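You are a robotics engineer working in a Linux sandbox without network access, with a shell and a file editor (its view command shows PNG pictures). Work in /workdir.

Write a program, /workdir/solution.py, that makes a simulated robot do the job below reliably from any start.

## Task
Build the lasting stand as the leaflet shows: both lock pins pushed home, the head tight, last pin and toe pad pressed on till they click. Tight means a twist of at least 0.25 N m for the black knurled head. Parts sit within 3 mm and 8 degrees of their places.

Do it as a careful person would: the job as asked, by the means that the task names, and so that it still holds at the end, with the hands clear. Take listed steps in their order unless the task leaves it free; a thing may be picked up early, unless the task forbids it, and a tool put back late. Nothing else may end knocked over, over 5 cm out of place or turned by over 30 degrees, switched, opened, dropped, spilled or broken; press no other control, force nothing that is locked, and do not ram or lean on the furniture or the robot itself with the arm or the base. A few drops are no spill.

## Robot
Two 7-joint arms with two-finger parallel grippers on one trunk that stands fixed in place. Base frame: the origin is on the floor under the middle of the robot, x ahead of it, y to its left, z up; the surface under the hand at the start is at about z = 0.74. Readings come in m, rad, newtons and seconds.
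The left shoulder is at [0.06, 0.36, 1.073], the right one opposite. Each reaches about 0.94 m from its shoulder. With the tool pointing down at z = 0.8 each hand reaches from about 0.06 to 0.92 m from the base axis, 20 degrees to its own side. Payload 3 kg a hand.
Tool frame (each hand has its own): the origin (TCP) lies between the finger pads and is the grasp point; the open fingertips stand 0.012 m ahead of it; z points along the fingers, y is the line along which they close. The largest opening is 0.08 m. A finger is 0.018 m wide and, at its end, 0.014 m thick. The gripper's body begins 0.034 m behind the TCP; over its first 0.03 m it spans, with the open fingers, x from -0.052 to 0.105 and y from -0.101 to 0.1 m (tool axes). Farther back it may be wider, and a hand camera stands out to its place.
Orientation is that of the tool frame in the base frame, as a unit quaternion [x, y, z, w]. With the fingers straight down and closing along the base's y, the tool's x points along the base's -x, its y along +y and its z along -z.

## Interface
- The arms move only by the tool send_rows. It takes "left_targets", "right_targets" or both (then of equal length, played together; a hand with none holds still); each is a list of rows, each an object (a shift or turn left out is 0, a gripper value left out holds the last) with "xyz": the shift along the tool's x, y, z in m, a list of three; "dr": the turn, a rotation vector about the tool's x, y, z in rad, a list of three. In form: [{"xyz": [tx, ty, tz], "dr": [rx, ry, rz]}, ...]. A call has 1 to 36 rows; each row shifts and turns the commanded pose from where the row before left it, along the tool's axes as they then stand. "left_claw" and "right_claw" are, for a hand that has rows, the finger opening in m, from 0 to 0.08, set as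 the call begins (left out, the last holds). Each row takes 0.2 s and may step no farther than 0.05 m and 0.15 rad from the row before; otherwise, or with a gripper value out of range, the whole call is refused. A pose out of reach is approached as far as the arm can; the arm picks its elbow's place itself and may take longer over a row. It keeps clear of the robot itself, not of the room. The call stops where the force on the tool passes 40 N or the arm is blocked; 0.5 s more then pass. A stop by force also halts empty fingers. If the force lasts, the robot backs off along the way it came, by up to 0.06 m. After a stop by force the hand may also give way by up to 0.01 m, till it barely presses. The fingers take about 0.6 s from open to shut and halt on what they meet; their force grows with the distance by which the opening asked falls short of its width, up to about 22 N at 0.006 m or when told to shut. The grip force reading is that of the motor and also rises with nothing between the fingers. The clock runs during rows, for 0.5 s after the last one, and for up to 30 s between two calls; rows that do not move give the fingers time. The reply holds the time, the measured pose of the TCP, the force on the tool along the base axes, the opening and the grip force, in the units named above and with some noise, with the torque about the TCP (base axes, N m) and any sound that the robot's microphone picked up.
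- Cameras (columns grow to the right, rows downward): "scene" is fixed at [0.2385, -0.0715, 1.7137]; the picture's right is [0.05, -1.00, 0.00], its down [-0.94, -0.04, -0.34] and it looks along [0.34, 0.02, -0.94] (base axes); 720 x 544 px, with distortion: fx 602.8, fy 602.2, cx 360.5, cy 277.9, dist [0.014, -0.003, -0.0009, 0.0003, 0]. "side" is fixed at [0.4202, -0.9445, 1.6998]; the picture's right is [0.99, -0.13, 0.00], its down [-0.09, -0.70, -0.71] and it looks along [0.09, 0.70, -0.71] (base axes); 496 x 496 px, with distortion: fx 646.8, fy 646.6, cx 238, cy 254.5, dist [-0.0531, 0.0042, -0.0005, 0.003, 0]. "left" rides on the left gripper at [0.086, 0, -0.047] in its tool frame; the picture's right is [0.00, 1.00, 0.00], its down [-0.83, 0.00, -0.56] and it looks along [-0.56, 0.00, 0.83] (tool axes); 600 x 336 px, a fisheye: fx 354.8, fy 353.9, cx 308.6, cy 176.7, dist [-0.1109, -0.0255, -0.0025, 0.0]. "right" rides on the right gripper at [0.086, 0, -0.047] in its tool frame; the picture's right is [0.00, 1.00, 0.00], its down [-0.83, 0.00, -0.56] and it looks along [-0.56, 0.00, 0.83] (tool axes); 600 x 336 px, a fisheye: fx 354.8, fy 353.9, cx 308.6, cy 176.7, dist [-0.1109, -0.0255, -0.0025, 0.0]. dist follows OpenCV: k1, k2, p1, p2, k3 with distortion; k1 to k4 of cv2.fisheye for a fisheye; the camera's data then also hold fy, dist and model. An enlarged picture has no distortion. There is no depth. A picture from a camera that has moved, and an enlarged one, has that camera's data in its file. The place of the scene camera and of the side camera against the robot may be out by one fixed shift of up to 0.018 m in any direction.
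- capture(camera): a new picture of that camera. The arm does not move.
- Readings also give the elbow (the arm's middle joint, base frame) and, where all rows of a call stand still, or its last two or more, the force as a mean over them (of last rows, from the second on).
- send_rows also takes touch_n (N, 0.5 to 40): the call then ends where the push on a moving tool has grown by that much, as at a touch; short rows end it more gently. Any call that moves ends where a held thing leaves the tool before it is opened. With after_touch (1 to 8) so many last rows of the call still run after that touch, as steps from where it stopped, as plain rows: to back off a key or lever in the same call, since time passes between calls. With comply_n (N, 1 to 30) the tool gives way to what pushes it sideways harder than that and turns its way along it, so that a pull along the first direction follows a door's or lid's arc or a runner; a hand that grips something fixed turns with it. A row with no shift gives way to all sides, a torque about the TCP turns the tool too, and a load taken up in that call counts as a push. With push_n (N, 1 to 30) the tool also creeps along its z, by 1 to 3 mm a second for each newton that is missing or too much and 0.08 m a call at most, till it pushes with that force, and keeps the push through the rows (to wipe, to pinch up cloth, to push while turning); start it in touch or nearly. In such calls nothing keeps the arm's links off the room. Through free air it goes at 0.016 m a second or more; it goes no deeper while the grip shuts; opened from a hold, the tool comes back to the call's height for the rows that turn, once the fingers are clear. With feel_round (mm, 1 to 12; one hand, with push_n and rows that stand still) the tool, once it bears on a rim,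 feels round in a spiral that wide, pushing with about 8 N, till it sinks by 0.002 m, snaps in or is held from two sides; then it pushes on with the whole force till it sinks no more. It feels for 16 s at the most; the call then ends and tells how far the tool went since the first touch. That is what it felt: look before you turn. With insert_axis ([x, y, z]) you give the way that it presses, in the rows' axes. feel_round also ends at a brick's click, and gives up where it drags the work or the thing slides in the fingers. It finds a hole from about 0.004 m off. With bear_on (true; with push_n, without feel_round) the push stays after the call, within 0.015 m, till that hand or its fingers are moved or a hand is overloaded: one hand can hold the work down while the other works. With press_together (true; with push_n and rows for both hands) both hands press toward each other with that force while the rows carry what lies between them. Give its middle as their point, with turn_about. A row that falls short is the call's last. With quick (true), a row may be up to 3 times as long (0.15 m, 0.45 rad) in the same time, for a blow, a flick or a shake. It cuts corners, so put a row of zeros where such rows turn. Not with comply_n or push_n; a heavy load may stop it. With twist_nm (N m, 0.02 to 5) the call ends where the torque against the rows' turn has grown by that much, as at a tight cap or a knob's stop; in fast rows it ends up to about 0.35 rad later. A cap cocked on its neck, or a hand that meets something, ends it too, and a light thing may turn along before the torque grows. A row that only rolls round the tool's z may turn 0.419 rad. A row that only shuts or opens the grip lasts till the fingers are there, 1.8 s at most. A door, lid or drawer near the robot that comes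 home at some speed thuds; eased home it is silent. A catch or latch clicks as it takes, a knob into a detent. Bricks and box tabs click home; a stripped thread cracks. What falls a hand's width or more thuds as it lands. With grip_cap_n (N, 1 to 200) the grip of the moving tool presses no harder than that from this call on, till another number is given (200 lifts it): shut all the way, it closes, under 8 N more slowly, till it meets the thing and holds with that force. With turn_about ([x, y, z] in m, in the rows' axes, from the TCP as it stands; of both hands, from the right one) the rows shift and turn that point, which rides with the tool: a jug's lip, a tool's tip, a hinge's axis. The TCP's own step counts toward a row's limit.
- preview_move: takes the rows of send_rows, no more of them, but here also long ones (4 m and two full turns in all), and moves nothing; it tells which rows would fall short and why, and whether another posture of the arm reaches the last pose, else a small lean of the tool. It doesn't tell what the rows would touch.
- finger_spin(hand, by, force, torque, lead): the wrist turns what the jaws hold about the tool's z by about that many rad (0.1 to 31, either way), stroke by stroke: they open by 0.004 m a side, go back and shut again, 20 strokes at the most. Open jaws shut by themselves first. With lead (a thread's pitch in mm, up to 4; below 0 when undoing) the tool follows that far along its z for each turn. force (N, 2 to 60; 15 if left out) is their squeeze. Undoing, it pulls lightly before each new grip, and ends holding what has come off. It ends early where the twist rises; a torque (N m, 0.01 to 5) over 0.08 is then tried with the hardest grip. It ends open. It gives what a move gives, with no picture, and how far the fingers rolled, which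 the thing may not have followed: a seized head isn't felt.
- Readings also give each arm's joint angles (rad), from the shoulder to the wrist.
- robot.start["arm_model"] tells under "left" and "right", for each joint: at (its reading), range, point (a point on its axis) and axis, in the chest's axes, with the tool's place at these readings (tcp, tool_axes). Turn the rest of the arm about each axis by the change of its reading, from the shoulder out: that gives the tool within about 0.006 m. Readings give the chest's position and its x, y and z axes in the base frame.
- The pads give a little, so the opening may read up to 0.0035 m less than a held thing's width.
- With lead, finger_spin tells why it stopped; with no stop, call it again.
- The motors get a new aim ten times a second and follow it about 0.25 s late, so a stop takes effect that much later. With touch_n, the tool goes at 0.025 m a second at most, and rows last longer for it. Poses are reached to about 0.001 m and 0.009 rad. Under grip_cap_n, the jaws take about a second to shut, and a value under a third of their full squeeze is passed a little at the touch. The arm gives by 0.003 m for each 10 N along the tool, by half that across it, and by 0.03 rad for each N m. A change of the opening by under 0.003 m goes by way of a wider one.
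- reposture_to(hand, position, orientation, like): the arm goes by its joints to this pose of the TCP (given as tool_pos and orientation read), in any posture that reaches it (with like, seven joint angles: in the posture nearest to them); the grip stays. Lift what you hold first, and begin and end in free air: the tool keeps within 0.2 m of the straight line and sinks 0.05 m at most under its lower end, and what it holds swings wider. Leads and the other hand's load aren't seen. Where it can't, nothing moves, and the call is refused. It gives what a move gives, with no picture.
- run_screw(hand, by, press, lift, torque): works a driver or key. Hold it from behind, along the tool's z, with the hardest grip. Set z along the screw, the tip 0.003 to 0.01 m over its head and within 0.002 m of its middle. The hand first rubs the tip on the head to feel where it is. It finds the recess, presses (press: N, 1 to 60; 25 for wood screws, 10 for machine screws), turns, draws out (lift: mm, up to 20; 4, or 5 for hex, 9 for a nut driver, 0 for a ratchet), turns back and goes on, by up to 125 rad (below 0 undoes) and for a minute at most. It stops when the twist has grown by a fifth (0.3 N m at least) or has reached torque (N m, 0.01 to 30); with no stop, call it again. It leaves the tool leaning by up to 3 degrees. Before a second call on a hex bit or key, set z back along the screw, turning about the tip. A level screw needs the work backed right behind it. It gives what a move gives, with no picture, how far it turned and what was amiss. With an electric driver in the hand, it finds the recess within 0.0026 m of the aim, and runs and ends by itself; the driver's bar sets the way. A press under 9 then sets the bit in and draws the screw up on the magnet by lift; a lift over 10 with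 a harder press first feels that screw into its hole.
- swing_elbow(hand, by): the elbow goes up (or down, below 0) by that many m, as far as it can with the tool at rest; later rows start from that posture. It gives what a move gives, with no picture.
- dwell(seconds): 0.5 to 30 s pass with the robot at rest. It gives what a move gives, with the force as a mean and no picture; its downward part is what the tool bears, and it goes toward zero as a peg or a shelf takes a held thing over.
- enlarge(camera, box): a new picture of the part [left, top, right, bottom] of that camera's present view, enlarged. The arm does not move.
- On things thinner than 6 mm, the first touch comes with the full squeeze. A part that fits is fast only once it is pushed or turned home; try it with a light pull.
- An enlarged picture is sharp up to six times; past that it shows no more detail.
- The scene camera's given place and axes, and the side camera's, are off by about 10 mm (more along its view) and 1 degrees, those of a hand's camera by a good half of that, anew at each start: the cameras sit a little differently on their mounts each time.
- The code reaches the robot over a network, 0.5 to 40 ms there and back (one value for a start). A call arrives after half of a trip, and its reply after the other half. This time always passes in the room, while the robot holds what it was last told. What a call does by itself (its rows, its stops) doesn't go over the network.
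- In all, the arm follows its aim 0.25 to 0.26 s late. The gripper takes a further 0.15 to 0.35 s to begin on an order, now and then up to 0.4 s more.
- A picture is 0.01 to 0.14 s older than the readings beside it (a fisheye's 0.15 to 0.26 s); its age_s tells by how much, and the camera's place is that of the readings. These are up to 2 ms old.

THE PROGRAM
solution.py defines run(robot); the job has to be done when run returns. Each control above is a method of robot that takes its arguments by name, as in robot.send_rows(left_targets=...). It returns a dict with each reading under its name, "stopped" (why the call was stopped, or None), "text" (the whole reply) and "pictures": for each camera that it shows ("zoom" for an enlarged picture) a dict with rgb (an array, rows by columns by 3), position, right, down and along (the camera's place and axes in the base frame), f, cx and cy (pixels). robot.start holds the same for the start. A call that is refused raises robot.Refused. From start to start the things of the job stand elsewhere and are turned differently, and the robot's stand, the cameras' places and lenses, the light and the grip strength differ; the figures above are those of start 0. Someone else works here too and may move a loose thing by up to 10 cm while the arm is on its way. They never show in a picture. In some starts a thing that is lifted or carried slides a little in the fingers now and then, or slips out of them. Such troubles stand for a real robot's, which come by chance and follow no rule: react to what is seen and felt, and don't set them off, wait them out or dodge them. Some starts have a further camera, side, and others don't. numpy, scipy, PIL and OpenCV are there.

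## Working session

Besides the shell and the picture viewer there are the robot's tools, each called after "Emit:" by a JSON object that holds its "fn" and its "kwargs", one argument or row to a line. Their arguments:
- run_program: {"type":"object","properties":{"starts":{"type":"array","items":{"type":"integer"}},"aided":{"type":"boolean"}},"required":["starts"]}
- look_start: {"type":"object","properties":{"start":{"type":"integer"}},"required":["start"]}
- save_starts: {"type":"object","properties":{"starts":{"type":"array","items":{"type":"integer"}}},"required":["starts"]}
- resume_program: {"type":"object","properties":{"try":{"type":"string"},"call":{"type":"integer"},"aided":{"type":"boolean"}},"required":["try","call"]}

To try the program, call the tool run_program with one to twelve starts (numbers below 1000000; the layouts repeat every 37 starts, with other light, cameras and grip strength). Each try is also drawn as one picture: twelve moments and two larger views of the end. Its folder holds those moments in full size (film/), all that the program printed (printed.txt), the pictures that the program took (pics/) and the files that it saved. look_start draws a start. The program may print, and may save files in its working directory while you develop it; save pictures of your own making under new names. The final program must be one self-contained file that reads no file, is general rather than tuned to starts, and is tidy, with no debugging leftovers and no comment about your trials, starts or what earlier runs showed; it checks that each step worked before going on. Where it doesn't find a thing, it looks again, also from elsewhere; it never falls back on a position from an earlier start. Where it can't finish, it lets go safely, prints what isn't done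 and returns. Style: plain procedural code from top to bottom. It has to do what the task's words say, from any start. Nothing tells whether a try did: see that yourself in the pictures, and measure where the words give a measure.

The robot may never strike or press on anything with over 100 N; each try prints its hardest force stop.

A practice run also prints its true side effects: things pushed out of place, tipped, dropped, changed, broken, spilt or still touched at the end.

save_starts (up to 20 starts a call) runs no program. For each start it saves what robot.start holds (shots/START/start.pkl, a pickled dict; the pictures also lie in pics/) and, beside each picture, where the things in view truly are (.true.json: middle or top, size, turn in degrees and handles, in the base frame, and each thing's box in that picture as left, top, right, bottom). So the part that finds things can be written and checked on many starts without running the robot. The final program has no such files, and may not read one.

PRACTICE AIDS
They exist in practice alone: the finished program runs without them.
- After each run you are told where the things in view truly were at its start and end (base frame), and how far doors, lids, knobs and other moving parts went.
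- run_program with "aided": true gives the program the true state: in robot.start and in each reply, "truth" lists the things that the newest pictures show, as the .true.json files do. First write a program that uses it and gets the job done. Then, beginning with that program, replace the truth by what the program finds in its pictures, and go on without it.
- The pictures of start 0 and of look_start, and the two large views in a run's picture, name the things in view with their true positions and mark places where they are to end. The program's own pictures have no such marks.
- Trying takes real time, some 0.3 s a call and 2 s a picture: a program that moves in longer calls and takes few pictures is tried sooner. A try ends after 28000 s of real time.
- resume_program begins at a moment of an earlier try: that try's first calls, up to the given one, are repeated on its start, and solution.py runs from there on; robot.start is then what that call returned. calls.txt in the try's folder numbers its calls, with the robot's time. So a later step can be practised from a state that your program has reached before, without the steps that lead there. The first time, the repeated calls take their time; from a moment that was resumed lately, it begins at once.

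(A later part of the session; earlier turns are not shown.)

```bash
cd /workdir/dev && cat src/e_planning.py src/f_handling.py src/g_job.py
```

```text
# ---------------------------------------------------------------- the leaflet

def step(parent, seat, depth, force, grips, sides, loose=0, slack=1.8):
    """A part's seat on its parent; how far it slides on in a close fit, and with what push in newtons; the
    points and directions across which it may be gripped; the sides that may be up when it is put down; how
    far it passes loosely over the column's stud before the close fit begins; and how far short it may end."""
    return Record(parent=parent, seat=seat, depth=depth, force=force, grips=grips, sides=unit(np.array(sides)),
                  clear=depth + loose, slack=slack)


FROM_FRONT = about(Y, -90)
STEPS = {
    "column": step("foot", pose(22 * Z), 40, 6,
                   [(100 * Z, X), (100 * Z, Y)] + [(60 * Z, way) for way in all_round(12)[:6, :3, 0]], [Z, X]),
    "red pin": step("foot", pose((-23, 0, 46)) @ FROM_FRONT, 33, 4, [(12 * Z, X)], [X]),
    "holder": step("column", pose(80 * Z), 42, 3,
                   [(6 * Z, X), ((0, 28.4, 6), X), ((0, 28.4, 5), Z), ((0, 66, 11), X)], [Z, Z - 2 * Y], 16, 2.8),
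    "ring": step("column", pose(90 * Z), 24, 5, [(6 * Z, X)], [Z], 16, 3.3),
    "arm": step("column", pose(102 * Z), 20, 3,
                [((0, y, 11), X) for y in (-42, -70, -105)] + [((0, -150, 32), Y)], [Z, X, -X, Y], 16, 3.8),
    "head": step("column", pose(124 * Z), 5.5, 4, [(16 * Z, X)], [Z, X]),
    "last pin": step("head", pose(23 * Z), 9, 5, [(33 * Z, X), (15 * Z, X)], [X]),
    "post": step("arm", pose((0, -150, 6)), 36, 5, [(z * Z, way) for z in (28, 50, 72) for way in (X, Y)], [X]),
    "white pin": step("arm", pose((-17, -150, 28)) @ FROM_FRONT, 23, 2, [(12 * Z, X)], [X], slack=2),
    "pad": step("post", pose(87 * Z) @ about(Z, 90), 8, 5, [(9 * Z, X), (9 * Z, Y)], [Z, -Z, X, Y], slack=2.8),
}
LOCK_PINS = ("red pin", "white pin")
CLICKING = ("last pin", "pad")


def seat_of(job, part):
    return job.things[STEPS[part.name].parent].pose @ STEPS[part.name].seat


def release_pose(job, part):
    """How far a part is pushed. The head stops on its thread, and the ring slides the last bit by itself,
    because the palm would meet the column."""
    return seat_of(job, part) @ pose(Z * {"ring": 8, "head": 10}.get(part.name, 0))


def nearest_fold(shape, at, like):
    """Of the poses in which a shape fills the same room as at this one, the one turned most like another."""
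    if shape.folds > 2:
        return pose(at[:3, 3], (swing(like[:3, 2], at[:3, 2]) @ like)[:3, :3])
    options = at @ all_round(shape.folds)
    return options[np.argmin(turn_between(options, like))]


def off_goal(part, goal):
    """How far a part is short of a goal, how far its tip is beside it, and by how many degrees it is turned."""
    goal = nearest_fold(part.shape, goal, part.pose)
    offset, tip = inv(goal) @ part.pose, Z * part.shape.skin[:, 2].min()
    return offset[2, 3], norm(moved(offset, tip)[:2]), turn_between(goal, part.pose)


# ---------------------------------------------------------------- keeping clear

MAP_CORNER, MAP_CELL, MAP_SIZE = np.array([200, -800]), 2, (500, 750)
APPROACH, DEEP_APPROACH = 45, 150
PALM = lattice((20, 100, 0), 10) - 34 * Z


def terrain(job, without=None, planned=()):
    """Maps of the height of everything, and of the floor and the ceiling under what overhangs;
    one set for each margin that may be kept to the sides."""
    top, floor, ceiling = np.float32([TABLE, TABLE, 2000])[:, None, None] * np.ones(MAP_SIZE, np.float32)
    solids = [(moved(thing.pose, solid), planes @ inv(thing.pose)) for thing in [*known_things(job), *planned]
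              if thing is not without for solid, planes in zip(thing.shape.solids, thing.shape.planes)]
    for corners, planes in sorted(solids, key=lambda solid: solid[0][:, 2].min()):
        cells = np.clip((corners[:, :2] - MAP_CORNER) // MAP_CELL, 0, np.subtract(MAP_SIZE, 1)).astype(int)
        patch = tuple(slice(low, high + 1) for low, high in zip(cells.min(0), cells.max(0)))
        places = (np.moveaxis(np.mgrid[patch], 0, -1) + 0.5) * MAP_CELL + MAP_CORNER
        rise = planes[:, 2] + 1e-9
        heights = -(places @ planes[:, :2].T + planes[:, 3]) / rise
        upper, lower = heights[..., rise > 0].min(-1), heights[..., rise < 0].max(-1)
        ceiling[patch] = np.where((upper > lower) & (lower > top[patch] + 30), lower, ceiling[patch])
        floor[patch] = np.where(ceiling[patch] == np.float32(lower), top[patch], floor[patch])
        top[patch] = np.where(upper > lower, np.maximum(upper, top[patch]), top[patch])
    floor = np.where(ceiling < 2000, floor, top)
    maps = {}
    for margin, size, times in ((2, 3, 1), (4, 3, 1), (8, 5, 1), (20, 13, 1), (50, 11, 3)):
        disc = cv2.getStructuringElement(cv2.MORPH_ELLIPSE, (size, size))
        top, floor = (cv2.dilate(layer, disc, iterations=times) for layer in (top, floor))
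        ceiling = cv2.erode(ceiling, disc, iterations=times)
        maps[margin] = top, floor, ceiling
    return maps


def clearance(maps, points, from_above=False):
    """How far each set of points stays clear of the terrain in height."""
    cells = np.int32((points[..., :2] - MAP_CORNER) / MAP_CELL)
    cells = np.ravel_multi_index((cells[..., 0], cells[..., 1]), MAP_SIZE, mode="clip")
    (top, floor, ceiling), z = maps, points[..., 2]
    room = z - top.take(cells)
    if not from_above:
        room = np.maximum(room, np.minimum(z - floor.take(cells), ceiling.take(cells) - z))
    return room.min(-1)


def finger_points(job, widths):
    points = job.finger.skin + np.multiply.outer(np.divide(widths, 2), Y)[..., None, :]
    return np.concatenate([points, points * (1, -1, 1)], -2)


def route(job, hand, goal, load=None):
    """A way to a goal that passes over everything; a load is kept low."""
    poses = sweep(job, hand, goal)
    points = [job.body.skin, finger_points(job, opening(job, hand)),
              finger_points(job, 60) if load is None else moved(load.grip, load.shape.skin)]
    heights = poses[:, 2, 3].copy()
    maps, balls = terrain(job, load), arm_balls(job.arms[hand], solve_arm(job.arms[hand], poses)[0])
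    needed = heights + np.maximum(20 - clearance(maps[20], moved(poses, np.vstack(points)), True),
                                  80 - clearance(maps[50], balls[:, :-2], True))
    if load is not None:
        heights[1:-1] = heights.min()
    apart = norm(poses[:, None, :2, 3] - poses[:, :2, 3], axis=2) + turn_between(poses[:, None], poses)
    heights = (np.maximum(needed, heights) - np.maximum(apart - 10, 0) * 1.5).max(1)
    poses[:, 2, 3] = np.minimum(np.maximum.accumulate(heights), np.maximum.accumulate(heights[::-1])[::-1])
    return [*poses, goal]


# ---------------------------------------------------------------- choosing grips

def grips_near(skin, frame):
    """The grips with the tool turned like a frame and a little way from it: pose, width, weakness, and
    how easily a push along the part's axis would turn the part in the fingers."""
    points = moved(inv(frame), skin.skin)
    near = (np.abs(points[:, 0]) < 16) & (points[:, 2] < 13)
    facing = points[near & (np.abs(skin.normals @ frame[:3, 1]) > 0.98)]
    balance, points = points[:, ::2].mean(0), points[near]
    places = lattice((5, 0, 9), 1)[:, None] - 9 * Z
    places = places[(places[:, 0, 0] % 5 == 0) & (places[:, 0, 2] % 3 == 0)]
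    x, y, z = (points - places).T
    half = np.where((np.abs(x) < 10.5) & (z < 13), np.abs(y), 0).max(0)
    x, y, z = (facing - places).T
    touched = (np.abs(x) < 8) & (np.abs(z - 3.5) < 7.5) & (np.abs(y) > half - 1.1)
    shares = touched / np.maximum(touched.sum(0), 1)
    centre = shares.T @ facing[:, ::2]
    spread = np.sqrt(np.abs(shares.T @ facing[:, ::2] ** 2 - centre ** 2).sum(1) + 1e-6)
    weakness = ((8 + norm(centre - balance, axis=1) / 3) / spread + half / 30
                + norm(centre - places[:, 0, ::2] - (0, 3.5), axis=1) ** 2 / 30)
    good = (half < 32) & (spread > 2) & (np.abs(np.sum(shares * np.sign(y), 0)) < 0.6)
    leverage = norm(moved(frame, np.insert(centre, 1, 0, 1))[:, :2], axis=1) / spread
    return frame @ pose(places[good, 0]), 2 * half[good], weakness[good], leverage[good]


def list_grips(job, part):
    """Tool poses in a part's frame that grip it, with the width and the weakness of each grip."""
    skin = make_shape(part.shape.solids, [], 20, 1.5)
    grips = []
    for point, across in STEPS[part.name].grips:
        for way in (across, -across)[:1 + part.shape.folds % 2]:
            ahead = -Z if way @ Z == 0 else X
            frames = pose(point, np.c_[np.cross(way, ahead), way, ahead]) @ about(Y, np.arange(0, 360, 5))
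            grips += [grips_near(skin, frame) for frame in frames]
    tools, widths, weakness, leverage = map(np.concatenate, zip(*grips))
    clear = np.ones(len(tools), bool)
    points = moved(inv(tools), part.shape.skin[::2])
    for solid, planes in zip(job.body.solids, job.body.planes):
        near = np.nonzero(np.all((points > solid.min(0) - 5) & (points < solid.max(0) + 5), -1))
        clear[near[0][outside(points[near], planes) < 5]] = False
    return Record(tools=tools[clear], widths=widths[clear], weakness=weakness[clear], leverage=leverage[clear])


def way_is_free(maps, tools, points, gap, approach, under):
    """Whether points of the tool can come to these poses along the tool's own direction, under things or not."""
    return np.all([clearance(maps, moved(tools, points - back * Z), back == approach or not under) > gap
                   for back in np.linspace(0, approach, approach // 20 + under)], 0)


def finger_room(job, maps, tools, widths, approach=APPROACH):
    return way_is_free(maps[2], tools, finger_points(job, widths), 1.5, approach, True)


def rate(job, maps, tools, widths, approach=APPROACH):
    """For each hand, how awkward it is to grip or let go at each of these tool poses (inf: it can't)."""
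    costs = np.full((len(HANDS), len(tools)), np.inf)
    tilt, slant = angle_between(tools[:, :3, 2], -Z), np.abs(tools[:, 2, 1])
    deep = approach > APPROACH
    fit = np.flatnonzero((tilt < (73 if deep else 63)) & (slant < 0.45))
    for spare in (0, 7):
        fit = fit[finger_room(job, maps, tools[fit], widths[fit] + spare, approach)]
    for points, margin in ((PALM, 4), (job.body.skin[job.body.skin[:, 2] < -42], 4 if deep else 8)):
        fit = fit[way_is_free(maps[margin], tools[fit], points, 4, approach, deep)]
    tools, widths = tools[fit], widths[fit]
    near = np.clip(1 - clearance(maps[20], moved(tools, job.body.skin), True) / 15, 0, 1)
    common = (tilt[fit] / 35) ** 2 + 4 * slant[fit] + near + ~finger_room(job, maps, tools, widths + 24)
    for cost, hand, other in zip(costs, HANDS, HANDS[::-1]):
        joints, strain = solve_arm(job.arms[hand], tools)
        balls = arm_balls(job.arms[hand], joints)
        waiting = np.vstack([arm_balls(job.arms[other], joints_now(job, other))[0], tool_pose(job, other)[:3, 3]])
        apart = cKDTree(waiting).query(balls)[0].min(1) > 230
        cost[fit] = np.where(apart & (clearance(maps[50], balls[:, :-2], True) > 65), common + strain, np.inf)
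        for failed in job.failures[hand]:
            cost[fit] += 2 * np.exp(-(turn_between(tools, failed) ** 2 + norm((tools - failed)[:, :3, 3], axis=1) ** 2) / 900)
    return costs


def rate_grips(job, maps, part, at):
    """For each hand and grip, the cost of holding a part at a pose, and the tool's pose for that."""
    tools = (at @ all_round(part.shape.folds))[:, None] @ part.grips.tools
    costs = rate(job, maps, tools.reshape(-1, 4, 4), np.tile(part.grips.widths, len(tools))).reshape(2, len(tools), -1)
    return Record(at=at, costs=costs.min(1), tools=tools[costs.argmin(1), np.arange(tools.shape[1])])


def pinches(part):
    """Tool poses, and widths, in which the fingertips would close on any piece of a part as it lies."""
    points = moved(part.pose, part.shape.skin)
    cells = np.unique((points - middle_of(part) + 8)[:, :2] // 16, axis=0, return_inverse=True)[1].ravel()
    spots = np.array([[*points[cells == k, :2].mean(0), points[:, 2].min() + 3] for k in range(cells.max() + 1)])
    tilts = np.arange(-30, 71, 5)
    leans = about(Y, tilts) @ DOWN @ pose(np.outer(np.clip(tilts, -9, 9), X) - 12 * Z)
    tools = (pose(spots)[:, None, None] @ all_round(24)[:, None] @ leans).reshape(-1, 4, 4)
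    x, y, z = np.float32(moved(inv(tools), points)).T
    near = (np.abs(x) < 11) & (z < 13)
    low, high = np.where(near, y, 99).min(0), np.where(near, y, -99).max(0)
    good = np.any((np.abs(x) < 7) & (z < 10), 0) & (high - low < 64) & (z.min(0) > -28)
    return tools[good] @ pose(np.outer(low + high, Y)[good] / 2), (high - low)[good]


def seating_cost(part):
    """Seating is easiest with the part's axis near the fingers and in the camera's sight;
    the head has to be held along its axis to be screwed."""
    tools = part.grips.tools
    aside, behind = norm(tools[:, :2, 3], axis=1), -inv(tools)[:, 0, 3]
    if part.name == "head":
        return np.where((aside < 1) & (tools[:, 2, 2] < -0.9999), 0, np.inf)
    return np.where(aside < 95, part.grips.leverage ** 2 / 10 + np.clip(behind / 15, 0, 2), np.inf)


def rate_seating(job, maps, part, at):
    """As rate_grips, at a seat: the hand has to get there along the part's axis, with the part in its camera's view."""
    seat, step = rate_grips(job, maps, part, at), STEPS[part.name]
    drawn_back, lined_up = pose(np.outer((step.clear + 14, step.depth + 3), at[:3, 2]))
    for k, tools in enumerate(seat.tools):
        sight = moved(lined_up, np.linspace(moved(tools, HAND_CAMERA[:3, 3]), at[:3, 3], 12, axis=1)[:, :7])
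        seat.costs[k] = np.maximum(seat.costs[k], rate(job, maps, drawn_back @ tools, part.grips.widths)[k])
        seat.costs[k] += seating_cost(part) + 9 * (clearance(maps[8], sight) < 0)
    return seat


def free_spots(job, maps, part):
    """Two places on the board, between the stand and the robot, with room to put a part down."""
    places = moved(job.things["board"].pose, lattice((40, 260, 0), 10) + (-90, -45, 0))
    radii = np.arange(0, part.shape.radius + 70, 8)
    rings = np.array([circle(radius, 1) for radius in radii])
    room = 8 * np.cumprod(clearance(maps[2], places[:, None, None] + rings, True) > 0, 1).sum(1)
    merit = np.where(room > part.shape.radius / 2 + 20, room - np.abs(places[:, 1]) / 5, -np.inf)
    best = places[np.argmax(merit)]
    merit[norm(places - best, axis=1) < 110] = -np.inf
    return [best, places[np.argmax(merit)]]


def poses_aside(job, maps, part):
    """Poses on the free spots to which a part can be brought without tilting it."""
    under = np.r_[middle_of(part)[:2], moved(part.pose, part.shape.skin)[:, 2].min()]
    return (pose(free_spots(job, maps, part))[:, None] @ all_round(12) @ pose(-under) @ part.pose).reshape(-1, 4, 4)


def rate_placing(job, maps, hand, part, grip, width, goals):
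    """How awkward it is to put a part that is held so down at each of these poses."""
< truncated lines 265-438 >
...held part down on a free spot, in the easiest way that its present grip allows."""
    maps = terrain(job, part)
    resting = pose(free_spots(job, maps, part)[0]) @ resting_poses(part.shape, STEPS[part.name].sides, 12)
    for goals in (resting[:, None] @ all_round(part.shape.folds)).reshape(-1, 4, 4), poses_aside(job, maps, part):
        costs = rate_placing(job, maps, hand, part, part.grip, opening(job, hand), goals)
        if costs.min() < np.inf:
            break
    put_down(job, hand, part, goals[np.argmin(costs)], 0)


def push(job, hand, part, goal, short, pace, force):
    """Pushes a held part toward a goal till it is so far short of it, or till that force is felt."""
    return glide(job, hand, [goal @ pose(short * Z) @ inv(part.grip)], pace, touch_n=force)["stopped"]


def feel_for_hole(job, hand, goal, force):
    axis = -goal[:3, 2] @ tool_pose(job, hand)[:3, :3]
    send(job, hand, [], rests=6, push_n=force, feel_round=2.5, insert_axis=axis.tolist())


def line_up(job, hand, part, goal, gap):
    """Moves a held part onto a goal's axis, a gap short of the goal; if it is nearer, it draws back first."""
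    for _ in range(4):
        drawn_back = pose(max(gap - off_goal(part, goal)[0], 0) * goal[:3, 2]) @ part.pose
        reply = glide(job, hand, [drawn_back, goal @ pose(gap * Z)] @ inv(part.grip), 4, rests=2, touch_n=6)
        if reply["stopped"] or not holds(job, hand, part) or off_goal(part, goal)[1] < 0.45:
            break


def slide_home(job, hand, part):
    """Lines a held part up with its parent and pushes it on, looking again after each move. The white pin is only
    pushed lightly, as far as it goes freely, since a hard push at the toe would turn the whole stand."""
    step, lightly = STEPS[part.name], part.name == "white pin"
    pushes, corrections, touching = 0, 0, False
    while measure_held(job, hand, part, job.things[step.parent]):
        goal = nearest_fold(part.shape, release_pose(job, part), part.pose)
        short, beside, turn = off_goal(part, goal)
        entered, force = short < step.depth - 2 and beside < 12, step.force + (0.1 if lightly else 1) * pushes
        if touching and entered and short < (16 if lightly else step.slack + 0.3) and is_fast(part):
            return True
        if turn > 30 or pushes == 8 or corrections == 6:
            return False
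        if entered and not lightly:
            gap = short if turn > 4 and short > 4 and not corrections else None
        elif beside > 3 or turn > 8:
            gap = max(short + 2, step.depth + 3) if is_engaged(job, part) else step.clear + 4
        elif touching:
            gap = step.depth + 3 if lightly or pushes % 2 == 0 else None
        else:
            astray = beside > 0.8 + 0.2 * corrections or turn > 1.5 + 0.5 * corrections
            gap = step.depth + 3 if astray or short > step.depth + 7 else None
        if gap is not None:
            line_up(job, hand, part, goal, gap)
            corrections, touching = corrections + 1, False
            continue
        clicks = job.clicks
        if part.name in CLICKING and entered:
            part.fast |= bool(push(job, hand, part, goal, -12, 0.6, 18 + pushes)) and short < step.slack
        elif touching and pushes % 2 and (short > 4 or not entered):
            feel_for_hole(job, hand, goal, force)
        elif short < 6 or not push(job, hand, part, goal, 3, 1.5, force):
            push(job, hand, part, goal, {"ring": 0, "white pin": -1.5}.get(part.name, -8), 0.6, force)
        part.fast |= part.name in CLICKING and job.clicks > clicks
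        pushes, corrections, touching = pushes + 1, 0, True
    return False


def is_fast(part):
    return part.fast or part.name not in CLICKING


def press_in(job, pin, move):
    """Presses a lock pin that is in its hole the rest of the way home, with the tips of the shut fingers."""
    tool = pin.pose @ pose(turn=(inv(pin.pose) @ move.pick)[:3, :3])
    corners = moved(tool, np.array([[-8, 0, 10], [8, 0, 10]]))
    corner = corners[np.argmin(corners @ pin.pose[:3, 2])]
    before, beyond = moved(pin.pose, 34 * Z), moved(seat_of(job, pin), 20 * Z)
    if not travel(job, move.hand, pose(before - corner) @ tool, claw=0):
        return False
    glide(job, move.hand, [pose(beyond - corner) @ tool], 0.8, touch_n=STEPS[pin.name].force)
    glide(job, move.hand, [pose(before - corner) @ tool], 4)
    return True


def is_engaged(job, part):
    """Whether a part is on its parent, however far."""
    if part.pose is None or job.things[STEPS[part.name].parent].pose is None:
        return False
    short, beside, turn = off_goal(part, release_pose(job, part))
    return -14 < short < STEPS[part.name].clear - 1 and beside < 12 and turn < 45


def tighten(job, hand, head):
    """Screws the head down, centring the fingers on the column before each run of strokes. The twist asked for
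    has a margin over the 0.25 N m that the head needs; a smaller one if the fingers keep slipping."""
    column, head.grip = job.things["column"], None
    set_claw(job, hand, 48)
    for torque in (0.35, 0.35, 0.35, 0.32, 0.3, 0.3):
        on_axis = seat_of(job, head) @ pose(Z * (off_goal(head, seat_of(job, head))[0] + 19)) @ DOWN
        glide(job, hand, [nearest_fold(head.shape, on_axis, tool_pose(job, hand))], 3, touch_n=8)
        try:
            reply = command(job, "finger_spin", hand=hand, by=31, force=20, torque=torque, lead=1.5)
        except job.robot.Refused:
            return
        views = look(job, HANDS, middle_of(head) - 30 * Z, 80)
        if best_fit(job, views, head, [head.pose, pose(-4 * Z) @ head.pose]) < 0.3 or not is_engaged(job, head):
            return
        refit(job, views, column)
        if "torque asked" in str(reply["stopped"]):
            head.fast = off_goal(head, seat_of(job, head))[0] < 2
            return


def bring_to_seat(job, part, move, goal, in_place):
    """Takes a held part to its seat. If it doesn't go on, it is put down again."""
    hand, clear = move.hand, STEPS[part.name].clear + 14
    arrived = in_place or travel(job, hand, goal @ pose(clear * Z) @ inv(part.grip), part)
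    if arrived and slide_home(job, hand, part):
        if part.name == "head":
            tighten(job, hand, part)
    elif holds(job, hand, part) and not is_engaged(job, part):
        job.failures[hand].append(move.place)
        if arrived:
            way_out = max(clear - off_goal(part, goal)[0], 10) * goal[:3, 2]
            glide(job, hand, [pose(way_out) @ tool_pose(job, hand)], 4, touch_n=8)
        return put_aside(job, hand, part)
    let_go(job, hand, move.claws[1])


def carry_out(job, part, move):
    """Makes one move of a part and takes the hand back to where it waits."""
    hand, in_place = move.hand, move.seating and is_engaged(job, part)
    goal, part.fast = move.place @ inv(move.pick) @ part.pose, False
    pressing = in_place and part.name in LOCK_PINS and off_goal(part, goal)[2] < 12
    if not (press_in if pressing else pick_up)(job, part, move):
        job.failures[hand].append(move.pick)
    elif not pressing and (in_place or lift(job, move)) and holds(job, hand, part):
        if move.seating:
            bring_to_seat(job, part, move, goal, in_place)
        else:
            put_down(job, hand, part, goal, move.claws[1])
    part.grip = None
    park(job, hand)


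# ---------------------------------------------------------------- the job

def prepare(robot):
    start = robot.start
    body, finger = gripper_shapes()
    mounts = {hand: Record(pose=HAND_CAMERA) for hand in HANDS}
    mounts["scene"] = Record(pose=camera_pose(start["pictures"]["scene"]))
    things = {name: Record(name=name, shape=shape, pose=None, grip=None, seated=False, fast=False)
              for name, shape in kit_shapes().items()}
    job = Record(robot=robot, reading=dict(start), overviews=[], clicks=0, things=things, mounts=mounts,
                 body=body, finger=finger, failures={hand: [] for hand in HANDS},
                 arms={hand: read_arm(start, hand) for hand in HANDS})
    for name in STEPS:
        things[name].grips = list_grips(job, things[name])
    return job


def find_foot(job):
    """Finds the foot anywhere in front of the robot, with whichever camera shows it."""
    return any(find_fixture(job, [camera], job.things["foot"], WORK_PLACE, 240) > 0.55 for camera in CAMERAS)


def calibrate(job):
    """Finds the foot and the board, and from views of them how each camera really sits on its mount."""
    foot, board = job.things["foot"], job.things["board"]
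    for hand in HANDS:
        glide(job, hand, sweep(job, hand, watch_pose(job, hand)), 42, rests=2)
    if not find_foot(job):
        return False
    place, views, board.pose = middle_of(foot), [], pose(foot.pose[:3, 3])
    for hand in HANDS:
        for goal in calibration_poses(job, hand):
            glide(job, hand, sweep(job, hand, goal), 42, rests=2)
            views += look(job, [hand], place, 125)
        glide(job, hand, sweep(job, hand, watch_pose(job, hand)), 42, rests=2)
        straighten(job, hand, watch_pose(job, hand))
    views += look(job, CAMERAS, place, 135)
    for view in views:
        seen = Record(name="foot", shape=foot.shape)
        coarse = sketch(resampled(view, 2), foot)
        seen.pose = scan([coarse], foot.shape, foot.pose @ about(Z, [-3, 0, 3]), lattice((45, 45, 0), 3))[0][0]
        view.pose = inv(eye_of(view)) @ foot.pose @ inv(seen.pose) @ eye_of(view)
        adjust(job, [view], [foot], [unknown(view, 10, 1)], (5, 3, 2, 1.5, 1, 0.7, 0.5))
    unknowns = [level(foot), unknown(job.mounts["scene"], 15, 1), *(unknown(job.mounts[h], 6, 0.5) for h in HANDS)]
    board.pose = None
    adjust(job, views, [foot], [*unknowns, *map(wobble, views)], (1, 1, 0.7, 0.5))
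    board.pose = foot.pose
    views += [view for tile in table_tiles(job) for view in look(job, ["scene"], tile, 260)]
    adjust(job, views, [board], [level(board)], (6, 3, 2))
    adjust(job, views, [foot, board], [*unknowns, level(board), *map(wobble, views)], (1.5, 1, 0.7, 0.5))
    job.things["label"].pose = board.pose
    return share_shown(job, views, foot) > 0.6


def find_neighbour(job, thing):
    """Finds the leaflet behind the board, or the tray of heels to its right."""
    place = {"leaflet": (300, 60, TABLE - BOARD), "tray": (200, -570, TABLE - BOARD)}[thing.name]
    find_fixture(job, CAMERAS, thing, moved(job.things["board"].pose, np.array(place)), 60)


def search(job, part):
    """Finds a part, which may have slid on toward its seat. If it doesn't show from where the hands wait,
    they look from above the board."""
    last, hints = part.pose, []
    if is_engaged(job, part):
        seat = nearest_fold(part.shape, seat_of(job, part), part.pose)
        hints = seat @ pose(np.outer(np.arange(0, off_goal(part, seat)[0] - 2, 5), Z))
    found = locate(job, part, hints)
    for hand in HANDS:
        for x in (-120, 0):
            if not found:
                side = np.sign(job.arms[hand].points[0, 1])
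                above = job.things["board"].pose @ pose((x, side * 220 - 45, 330))
                travel(job, hand, above @ about(Y, -25) @ DOWN)
                part.pose = last
                found = locate(job, part, hints)
                park(job, hand)
    return found


def take_stock(job):
    """Finds everything on the table; the post and the last pin are looked for in the rack's holes first."""
    things = job.things
    for name in ("leaflet", "tray"):
        find_neighbour(job, things[name])
    for name in ("post", "last pin", "arm", "holder", "red pin", "ring", "column", "pad", "head", "white pin"):
        if name in RACK_HOLES:
            things[name].pose = things["board"].pose @ pose(RACK_HOLES[name])
        locate(job, things[name])
    return all([things[name].pose is not None or search(job, things[name]) for name in STEPS])


def review(job):
    """Sees whether everything still is where it was, and finds again what is not."""
    foot = job.things["foot"]
    built = [thing for thing in job.things.values() if thing.seated]
    views, before = look(job, CAMERAS, moved(foot.pose, np.array([0, -50, 80])), 160), foot.pose
    if refit(job, views, foot) < 0.4:
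        find_fixture(job, CAMERAS, foot, before[:3, 3], 120)
        views = look(job, CAMERAS, moved(foot.pose, np.array([0, -50, 80])), 160)
    for part in built:
        part.pose = foot.pose @ inv(before) @ part.pose
    for part in built:
        refit(job, views, part)
    views = [view for tile in table_tiles(job) for view in look(job, ["scene"], tile, 260)]
    for name in ("leaflet", "tray", *STEPS):
        thing = job.things[name]
        if not thing.seated and thing.pose is not None and share_shown(job, views, thing) < 0.3:
            (locate if name in STEPS else find_neighbour)(job, thing)


def is_home(job, part):
    """Looks closely whether a part sits in its seat, and is fast if it has to be."""
    if not is_engaged(job, part):
        return False
    views = look(job, CAMERAS, part.pose[:3, 3], 50 + part.shape.radius / 2)
    if refit(job, views, part) < 0.35:
        return False
    compare(job, views, part, job.things[STEPS[part.name].parent])
    if part.shape.folds == 2:
        part.pose = nearest_fold(part.shape, part.pose, seat_of(job, part))
    short, beside, turn = off_goal(part, seat_of(job, part))
    fast = part.fast or part.name not in ("head", *CLICKING)
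    return fast and short < STEPS[part.name].slack and beside < 6 and turn < 8


def fit_part(job, part):
    """Brings a part into its seat, in as many moves as that takes."""
    part.seated = is_home(job, part)
    for _ in range(10):
        if part.seated:
            break
        review(job)
        move = search(job, part) and (plan_move(job, part) or plan_rescue(job, part))
        if not move:
            break
        carry_out(job, part, move)
        part.seated = search(job, part) and is_home(job, part)
    return part.seated


def make_room(job):
    """Moves parts to the front that could not be reached once the stand is in the way."""
    for name in list(STEPS)[1:]:
        part = job.things[name]
        for _ in range(4):
            move = plan_move(job, part)
            if not move:
                break
            carry_out(job, part, move)
            if not search(job, part):
                break


def build(job):
    """Takes the leaflet's steps in order. The lock pins sit loosely, so they are checked again after each step."""
    for name in STEPS:
        pins = [pin for pin in LOCK_PINS if job.things[pin].seated]
        if not all(fit_part(job, job.things[part]) for part in (name, *pins)):
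            return


def run(robot):
    job = prepare(robot)
    if calibrate(job) and take_stock(job):
        make_room(job)
        build(job)
    missing = [name for name in STEPS if not job.things[name].seated]
    print("Not done: " + ", ".join(missing) if missing else "The stand is built.")
```

```bash
cd /workdir/dev && python3 lg.py 032_start129 | tail -60; ls ../runs/032_start129 | head -80
```

```text
== 032_start129 
48 column right [-0 0 109] w18 -0>-0:89 91[56.6 0.3 0.7]|89 91[42.3 0.9 0.6]|r 6 |87 89[0.8 0.6 0.2]|HOME column [0 0.3 0.4] 87|
148 red pin left [10.4 0 18] w22 -30>-30:82 84[45.4 1.1 0.7]|82 85[36 0.5 0.7]|l 4 |78 86[0.5 0.4 0.4]|R [1.1 1.3 2.4] 85|
204 holder right DOWN [0 66 14] w56 18>0:85 off|r 3 |
253 holder right [0 29.2 15] w24 5>5:89 78[68.4 0.6 0.8]|87 81[45.3 0.3 0.3]|r 3 |85 81[0.4 0.8 0.7]|HOME holder [1.6 0.6 4.7] 88|R [1.2 1.4 2.9] 80|
303 ring left [-0 0 15] w40 0>0:87 82[51.2 3.3 1.1]|87 84[45 0.3 0.3]|86 81[27.5 0.8 0.1]|88 84[-0.8 0.6 0.3]|HOME ring [1.8 0.7 4.4] 89|R [1.2 1.4 3] 80|
345 arm left [0 -53.8 21.5] w22 30>30:78 75[51.8 1.2 0.8]|76 73[22.8 0.3 0.1]|l 3 |75 76[19.6 1.4 2.9]|l sank|91 70[26.4 0.8 41.4]|SLIDE FAILED arm|
399 arm left [-0 -34.2 17.7] w22 39>-20:92 80[52.6 0.9 2.8]|92 79[23.9 1.4 0.3]|92 81[22.8 0.2 0.5]|l 3 |88 81[27.4 2.6 22.7]|92 80[28.8 2.6 1.2]|93 80[23.6 0.5 0.3]|l 4 |92 83[4.5 0.8 0.7]|l 5 |92 83[4.6 1.3 0.4]|l None|92 71[7.8 2.1 5.8]|l 6 |92 81[7.6 0.3 3.4]|l 7 |92 71[7.3 0.8 2.3]|l sank|93 78[8.9 1.4 3.1]|l 9 |93 74[9.1 1.7 2.2]|l None|93 76[13.8 0.8 10.4]|SLIDE FAILED arm|
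508 arm left [0 -36.5 16.5] w22 9>-5:89 70[12.6 0.7 13.9]|91 65[13.3 1.6 3]|l 3 |92 73[16.9 0.7 15.1]|92 62[18 1.3 1.1]|92 73[22 0.8 0.2]|l 4 |93 59[7.3 3.4 5.5]|86 60[9.9 3 3.7]|l 5 |92 74[8.2 0.5 7.6]|93 72[11.4 1.6 7]|l 6 |85 77[5.8 7.6 6.8]|l 6 |81 75[7.5 9.4 4.7]|l 7 |93 79[14.6 2.6 11.4]|l 6 |93 84[15.1 1.4 7.8]|l 8 |92 73[14.5 0.4 10.1]|l 6 |63 68[-1 11.5 1.9]|l 9 |57 36[0.2 26 6.4]|91 34[55.4 25.4 12.8]|l 6 |93 24[44.7 6.4 3.7]|91 57[40.3 2.6 1]|l 6 |90 67[34.8 1.2 0.4]|l 6 |91 74[33.6 0.9 1]|l 6 |LOST arm|SLIDE FAILED arm|l the force on the tool passed its limit at 40 N (the readings are from after the stop); the commanded pose is now the mea|travel False left [180.4 -467.4 -88.6] joints [-0.5 0.6 0.7 2.1 1.3 1 -2.4] dev [0.1 0.8 0.8 -0.3 0.8 -0.2 -0.3]|inspect arm 29 [-1 -53 179]|inspect arm 34 [279 -648 27]|inspect arm 18 [261 -603 36]|inspect arm 18 [201 -648 21]|inspect arm 17 [186 -603 30]|inspect arm 19 [249 -564 36]|inspect arm 16 [21 -267 15]|locate arm none|inspect arm 28 [-1 -53 179]|inspect arm 44 [-228 237 36]|inspect arm 41 [-189 345 36]|inspect arm 27 [24 21 36]|inspect arm 20 [189 -114 24]|inspect arm 07 [18 -129 30]|inspect arm 09 [75 -84 36]|locate arm none|inspect arm 26 [-1 -53 179]|inspect arm 22 [-156 306 15]|inspect arm 25 [15 15 36]|inspect arm 15 [-228 291 33]|inspect arm 40 [-201 -6 15]|inspect arm 47 [-228 204 33]|inspect arm 21 [-228 321 27]|locate arm none|inspect arm 12 [-1 -53 179]|inspect arm 16 [228 -663 36]|inspect arm 16 [282 -660 27]|inspect arm 21 [204 -651 21]|inspect arm 10 [189 -612 30]|inspect arm 27 [141 -645 27]|inspect arm 09 [6 -219 15]|locate arm none|inspect arm 44 [-1 -53 179]|inspect arm 20 [282 -660 27]|inspect arm 16 [225 -657 36]|inspect arm 38 [183 -663 27]|inspect arm 36 [-201 -3 9]|inspect arm 31 [144 -657 36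]|inspect arm 13 [261 -600 36]|locate arm none|fixture foot 59 [619.8 97.8]|inspect arm 24 [282 -660 30]|inspect arm 20 [12 -261 27]|inspect arm 20 [189 -612 30]|inspect arm 23 [267 -615 33]|inspect arm 21 [249 -564 36]|inspect arm 24 [207 -660 18]|locate arm none|inspect arm 20 [-189 342 24]|inspect arm 17 [192 -114 21]|inspect arm 13 [3 -132 24]|inspect arm 31 [231 -138 6]|inspect arm 42 [-90 339 27]|inspect arm 45 [-222 240 9]|locate arm none|inspect arm 47 [-222 -174 6]|inspect arm 28 [-204 -9 12]|inspect arm 30 [-156 309 12]|inspect arm 41 [-222 -111 6]|inspect arm 43 [-222 153 6]|inspect arm 37 [-204 279 21]|locate arm none|inspect arm 16 [270 -645 33]|inspect arm 37 [144 -663 24]|inspect arm 19 [201 -642 24]|inspect arm 16 [186 -597 30]|inspect arm 12 [261 -606 36]|inspect arm 18 [213 -612 24]|locate arm none|inspect arm 09 [-231 252 6]|inspect arm 09 [282 -660 27]|inspect arm 29 [201 -645 21]|inspect arm 31 [141 -657 27]|inspect arm 18 [225 -657 36]|inspect arm 19 [192 -612 27]|locate arm none|
calls.txt
film
film.png
log.txt
ov_0608_arm.pkl
ov_0627_arm.pkl
ov_0660_arm.pkl
ov_0688_arm.pkl
ov_0713_arm.pkl
ov_0735_arm.pkl
ov_0753_arm.pkl
ov_0782_arm.pkl
ov_0809_arm.pkl
ov_0833_arm.pkl
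pics
printed.txt
solution.py
st_0048.pkl
st_0148.pkl
st_0204.pkl
st_0253.pkl
st_0303.pkl
st_0345.pkl
st_0399.pkl
st_0508.pkl
start.pkl
v_0122_column.jpg
v_0128_column.jpg
v_0136_column.jpg
v_0148_homecolumn.jpg
v_0173_redpin.jpg
v_0178_redpin.jpg
v_0186_redpin.jpg
v_0204_homeredpin.jpg
v_0238_holder.jpg
v_0275_holder.jpg
v_0280_holder.jpg
v_0289_holder.jpg
v_0303_homeholder.jpg
v_0303_homeredpin.jpg
v_0321_ring.jpg
v_0323_ring.jpg
v_0326_ring.jpg
v_0333_ring.jpg
v_0345_homeredpin.jpg
v_0345_homering.jpg
v_0367_arm.jpg
v_0370_arm.jpg
v_0373_arm.jpg
v_0384_arm.jpg
v_0421_arm.jpg
v_0428_arm.jpg
v_0430_arm.jpg
v_0432_arm.jpg
v_0437_arm.jpg
v_0443_arm.jpg
v_0447_arm.jpg
v_0448_arm.jpg
v_0466_arm.jpg
v_0468_arm.jpg
v_0470_arm.jpg
v_0476_arm.jpg
v_0478_arm.jpg
v_0495_arm.jpg
v_0526_arm.jpg
v_0528_arm.jpg
v_0530_arm.jpg
v_0535_arm.jpg
v_0540_arm.jpg
v_0545_arm.jpg
v_0549_arm.jpg
v_0551_arm.jpg
v_0557_arm.jpg
v_0562_arm.jpg
v_0564_arm.jpg
v_0567_arm.jpg
v_0569_arm.jpg
v_0570_arm.jpg
v_0571_arm.jpg
v_0575_arm.jpg
```

```bash
cd /workdir/dev && cat src/e_planning.py src/f_handling.py | sed -n 263,440p
```

```text
    """How awkward it is to put a part that is held so down at each of these poses."""
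    costs = rate(job, maps, goals @ inv(grip), np.full(len(goals), width))[HANDS.index(hand)]
    return np.where(clearance(maps[4], moved(goals, part.shape.skin), True) > -1, costs, np.inf)


def make_move(job, maps, hand, tools, width, seating, approach):
    """A move from one tool pose to another; the fingers open wider at either if there is room to spare."""
    return Record(hand=hand, width=width, pick=tools[0], place=tools[1], seating=seating, approach=approach,
                  claws=width + np.where(finger_room(job, maps, tools, width + 24, approach), 16, 7))


def still_to_come(job, part):
    """The parts that go on before this one and are not on yet, as they will stand."""
    things = dict(job.things)
    for name in list(STEPS)[:list(STEPS).index(part.name)]:
        if not things[name].seated:
            things[name] = Record(shape=things[name].shape, pose=things[STEPS[name].parent].pose @ STEPS[name].seat)
    return Record(things=things), [things[name] for name in STEPS if things[name] is not job.things[name]]


def plan_move(job, part):
    """The next move of a part: to its seat if one grip does for that, else to where it can be gripped better.
    Before its turn, a part is only moved if the growing stand would shut it in."""
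    future, planned = still_to_come(job, part)
    maps = terrain(job, part, planned)
    weakness = part.grips.weakness
    start, seat = rate_grips(job, maps, part, part.pose), rate_seating(job, maps, part, release_pose(future, part))
    stops = [seat]
    if (start.costs + seat.costs + weakness).min() > (seat.costs + weakness).min() + 7:
        for spot in free_spots(job, maps, part):
            poses = pose(spot) @ resting_poses(part.shape, STEPS[part.name].sides, 12, 100)
            poses = poses[clearance(maps[8], moved(poses, part.shape.skin), True) > -1]
            stops += [rate_grips(job, maps, part, levelled(part.shape, at)) for at in poses]
    moves = np.array([[(a.costs + b.costs + weakness).min() + 4 for b in stops] for a in [start, *stops]])
    upright = np.array([0] + [stop.at[2, 2] for stop in stops[1:]])
    moves[1:][(upright > 0.3) & (upright < 0.99)] = np.where(upright >= 0.99, 4, np.inf)  # A leaning part settles flat.
    remaining = np.r_[0, np.full(len(stops) - 1, np.inf)]
    for _ in range(4):
        remaining = np.minimum(remaining, (moves[1:] + remaining).min(1))
    totals, otherwise = moves[0] + remaining, np.inf
    if planned:
        maps, otherwise, remaining[0] = terrain(job, part), totals.min(), np.inf
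        start = rate_grips(job, maps, part, part.pose)
        totals = np.array([(start.costs + stop.costs + weakness).min() + 6 for stop in stops]) + remaining
    if totals.min() >= otherwise:
        return None
    stop = stops[np.argmin(totals)]
    hand, grip = np.unravel_index(np.argmin(start.costs + stop.costs + weakness), stop.costs.shape)
    tools = np.array([start.tools[hand, grip], stop.tools[hand, grip]])
    return make_move(job, maps, HANDS[hand], tools, part.grips.widths[grip], stop is seat, APPROACH)


def plan_rescue(job, part):
    """A move that takes a shut-in part, held anyhow by the fingertips, to a free spot."""
    maps, (tools, widths) = terrain(job, part), pinches(part)
    costs = rate(job, maps, tools, widths, DEEP_APPROACH)
    costs += (widths + norm(tools[:, :3, 3] - middle_of(part), axis=1)) / 10
    if is_engaged(job, part) or not np.isfinite(costs).any():
        return None
    side, best = np.unravel_index(np.argmin(costs), costs.shape)
    hand, grip, goals = HANDS[side], inv(tools[best]) @ part.pose, poses_aside(job, maps, part)
    costs = rate_placing(job, maps, hand, part, grip, widths[best], goals)
    tools = np.array([part.pose, goals[np.argmin(costs)]]) @ inv(grip)
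    return make_move(job, maps, hand, tools, widths[best], False, DEEP_APPROACH) if costs.min() < np.inf else None


# ---------------------------------------------------------------- handling parts

def travel(job, hand, goal, load=None, **options):
    """Goes to a goal by way of a point above it, where the arm is straightened. A load tries the low way first."""
    heights = pose(np.outer(np.linspace(1, 0, 6), Z * np.clip(BOARD + 300 - goal[2, 3], 0, 100))) @ goal
    above = heights[np.argmax(np.isfinite(solve_arm(job.arms[hand], heights)[1]))]
    for target in [goal, above, goal][load is None:]:
        if glide(job, hand, route(job, hand, target, load), 25 if load else 42, rests=2, **options)["stopped"]:
            break
        if target is above:
            straighten(job, hand, above)
        elif norm((tool_pose(job, hand) - goal)[:3, 3]) < 10 and joint_room(job.arms[hand], joints_now(job, hand)) > 0.08:
            return True
    return False


def park(job, hand):
    if any(travel(job, hand, watch_pose(job, hand)) for _ in range(3)):
        set_claw(job, hand, 80)


def let_go(job, hand, claw, way_back=APPROACH):
    set_claw(job, hand, max(claw, opening(job, hand) + 7))
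    glide(job, hand, [tool_pose(job, hand) @ pose(-way_back * Z)], 8)


def holds(job, hand, part):
    """Whether the fingers still hold the part; if so, its pose follows the tool."""
    part.pose = tool_pose(job, hand) @ part.grip
    return opening(job, hand) > 3


def pick_up(job, part, move):
    """Grips a part, after a last look at it from close by."""
    hand, planned, back = move.hand, part.pose, pose(-move.approach * Z)
    if not travel(job, hand, move.pick @ back, claw=move.claws[0]):
        return False
    share = best_fit(job, look(job, HANDS, middle_of(part), part.shape.radius + 15), part, [planned])
    goal = nearest_fold(part.shape, part.pose, planned) if part.shape.folds > 8 else part.pose
    goal = goal @ inv(planned) @ move.pick
    if share < 0.4 or norm((goal - move.pick)[:3, 3]) > 6 or turn_between(goal, move.pick) > 12:
        return False
    glide(job, hand, [goal @ back, goal], 5, touch_n=6)
    if norm((tool_pose(job, hand) - goal)[:3, 3]) < 4:
        set_claw(job, hand, 0)
        least = move.width - 4.5 if move.approach == APPROACH else 3
        if least < opening(job, hand) < move.width + 2.5:
            part.grip = inv(goal) @ part.pose
            return True
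        set_claw(job, hand, move.claws[0])
    glide(job, hand, [goal @ back], 8)
    return False


def lift(job, move):
    """Lifts a gripped part; after a deep approach it goes back the way the hand came, and lets go if it snags."""
    tool = tool_pose(job, move.hand)
    if move.approach == APPROACH:
        glide(job, move.hand, [pose(28 * Z) @ tool], 5)
    elif glide(job, move.hand, [tool @ pose(-move.approach * Z)], 4, touch_n=10)["stopped"]:
        set_claw(job, move.hand, move.claws[0])
        glide(job, move.hand, [tool @ pose(-move.approach * Z)], 8)
        return False
    return True


def measure_held(job, hand, part, parent=None):
    """Sees how a part sits in the fingers, and in the same pictures how its parent stands."""
    if not holds(job, hand, part):
        return False
    expected, tool = part.pose, tool_pose(job, hand)
    views = look(job, HANDS, (expected[:3, 3] + middle_of(part)) / 2 - 15 * Z, 50 + part.shape.radius / 2)
    adjust(job, views, [part], [free(part, 1, 0.01), *map(wobble, views)], (1.5, 1, 0.7))
    unturned, share = part.pose, share_shown(job, views, part)
    turned_share = best_fit(job, views, part, [expected])
    if turned_share < 0.6:
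        fitted = part.pose
        inspect(job, views, part, tool @ about(Y, np.arange(-70, 71, 5)) @ part.grip, (12, 12, 12))
        turned_share = best_fit(job, views, part, [fitted, part.pose], (0.7, 0.5))
    if max(share, turned_share) < 0.4:
        part.pose = expected
        return False
    if turned_share < share + (0.1 if off_goal(part, expected)[2] > 3 else 0.01):
        part.pose = unturned
    if parent:
        compare(job, views, part, parent)
    part.grip = inv(tool) @ part.pose
    return True


def put_down(job, hand, part, goal, claw):
    """Sets a held part down on the board, till it is felt to touch.
    If it has turned in the fingers, the hand makes up for that where it has the room."""
    tool = goal @ inv(part.grip)
    travel(job, hand, pose(20 * Z) @ tool, part)
    if measure_held(job, hand, part):
        goal = nearest_fold(part.shape, goal, part.pose)
        just_above = pose([5 * Z]) @ goal
        if rate_placing(job, terrain(job, part), hand, part, part.grip, opening(job, hand), just_above) < np.inf:
            tool = goal @ inv(part.grip)
    if holds(job, hand, part):
        glide(job, hand, [pose(15 * Z) @ tool, pose(3 * Z) @ tool], 4, touch_n=5)
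        glide(job, hand, [pose(-8 * Z) @ tool], 0.8, touch_n=3)
    holds(job, hand, part)
    let_go(job, hand, claw)


def put_aside(job, hand, part):
    """Sets a held part down on a free spot, in the easiest way that its present grip allows."""
    maps = terrain(job, part)
    resting = pose(free_spots(job, maps, part)[0]) @ resting_poses(part.shape, STEPS[part.name].sides, 12)
    for goals in (resting[:, None] @ all_round(part.shape.folds)).reshape(-1, 4, 4), poses_aside(job, maps, part):
```

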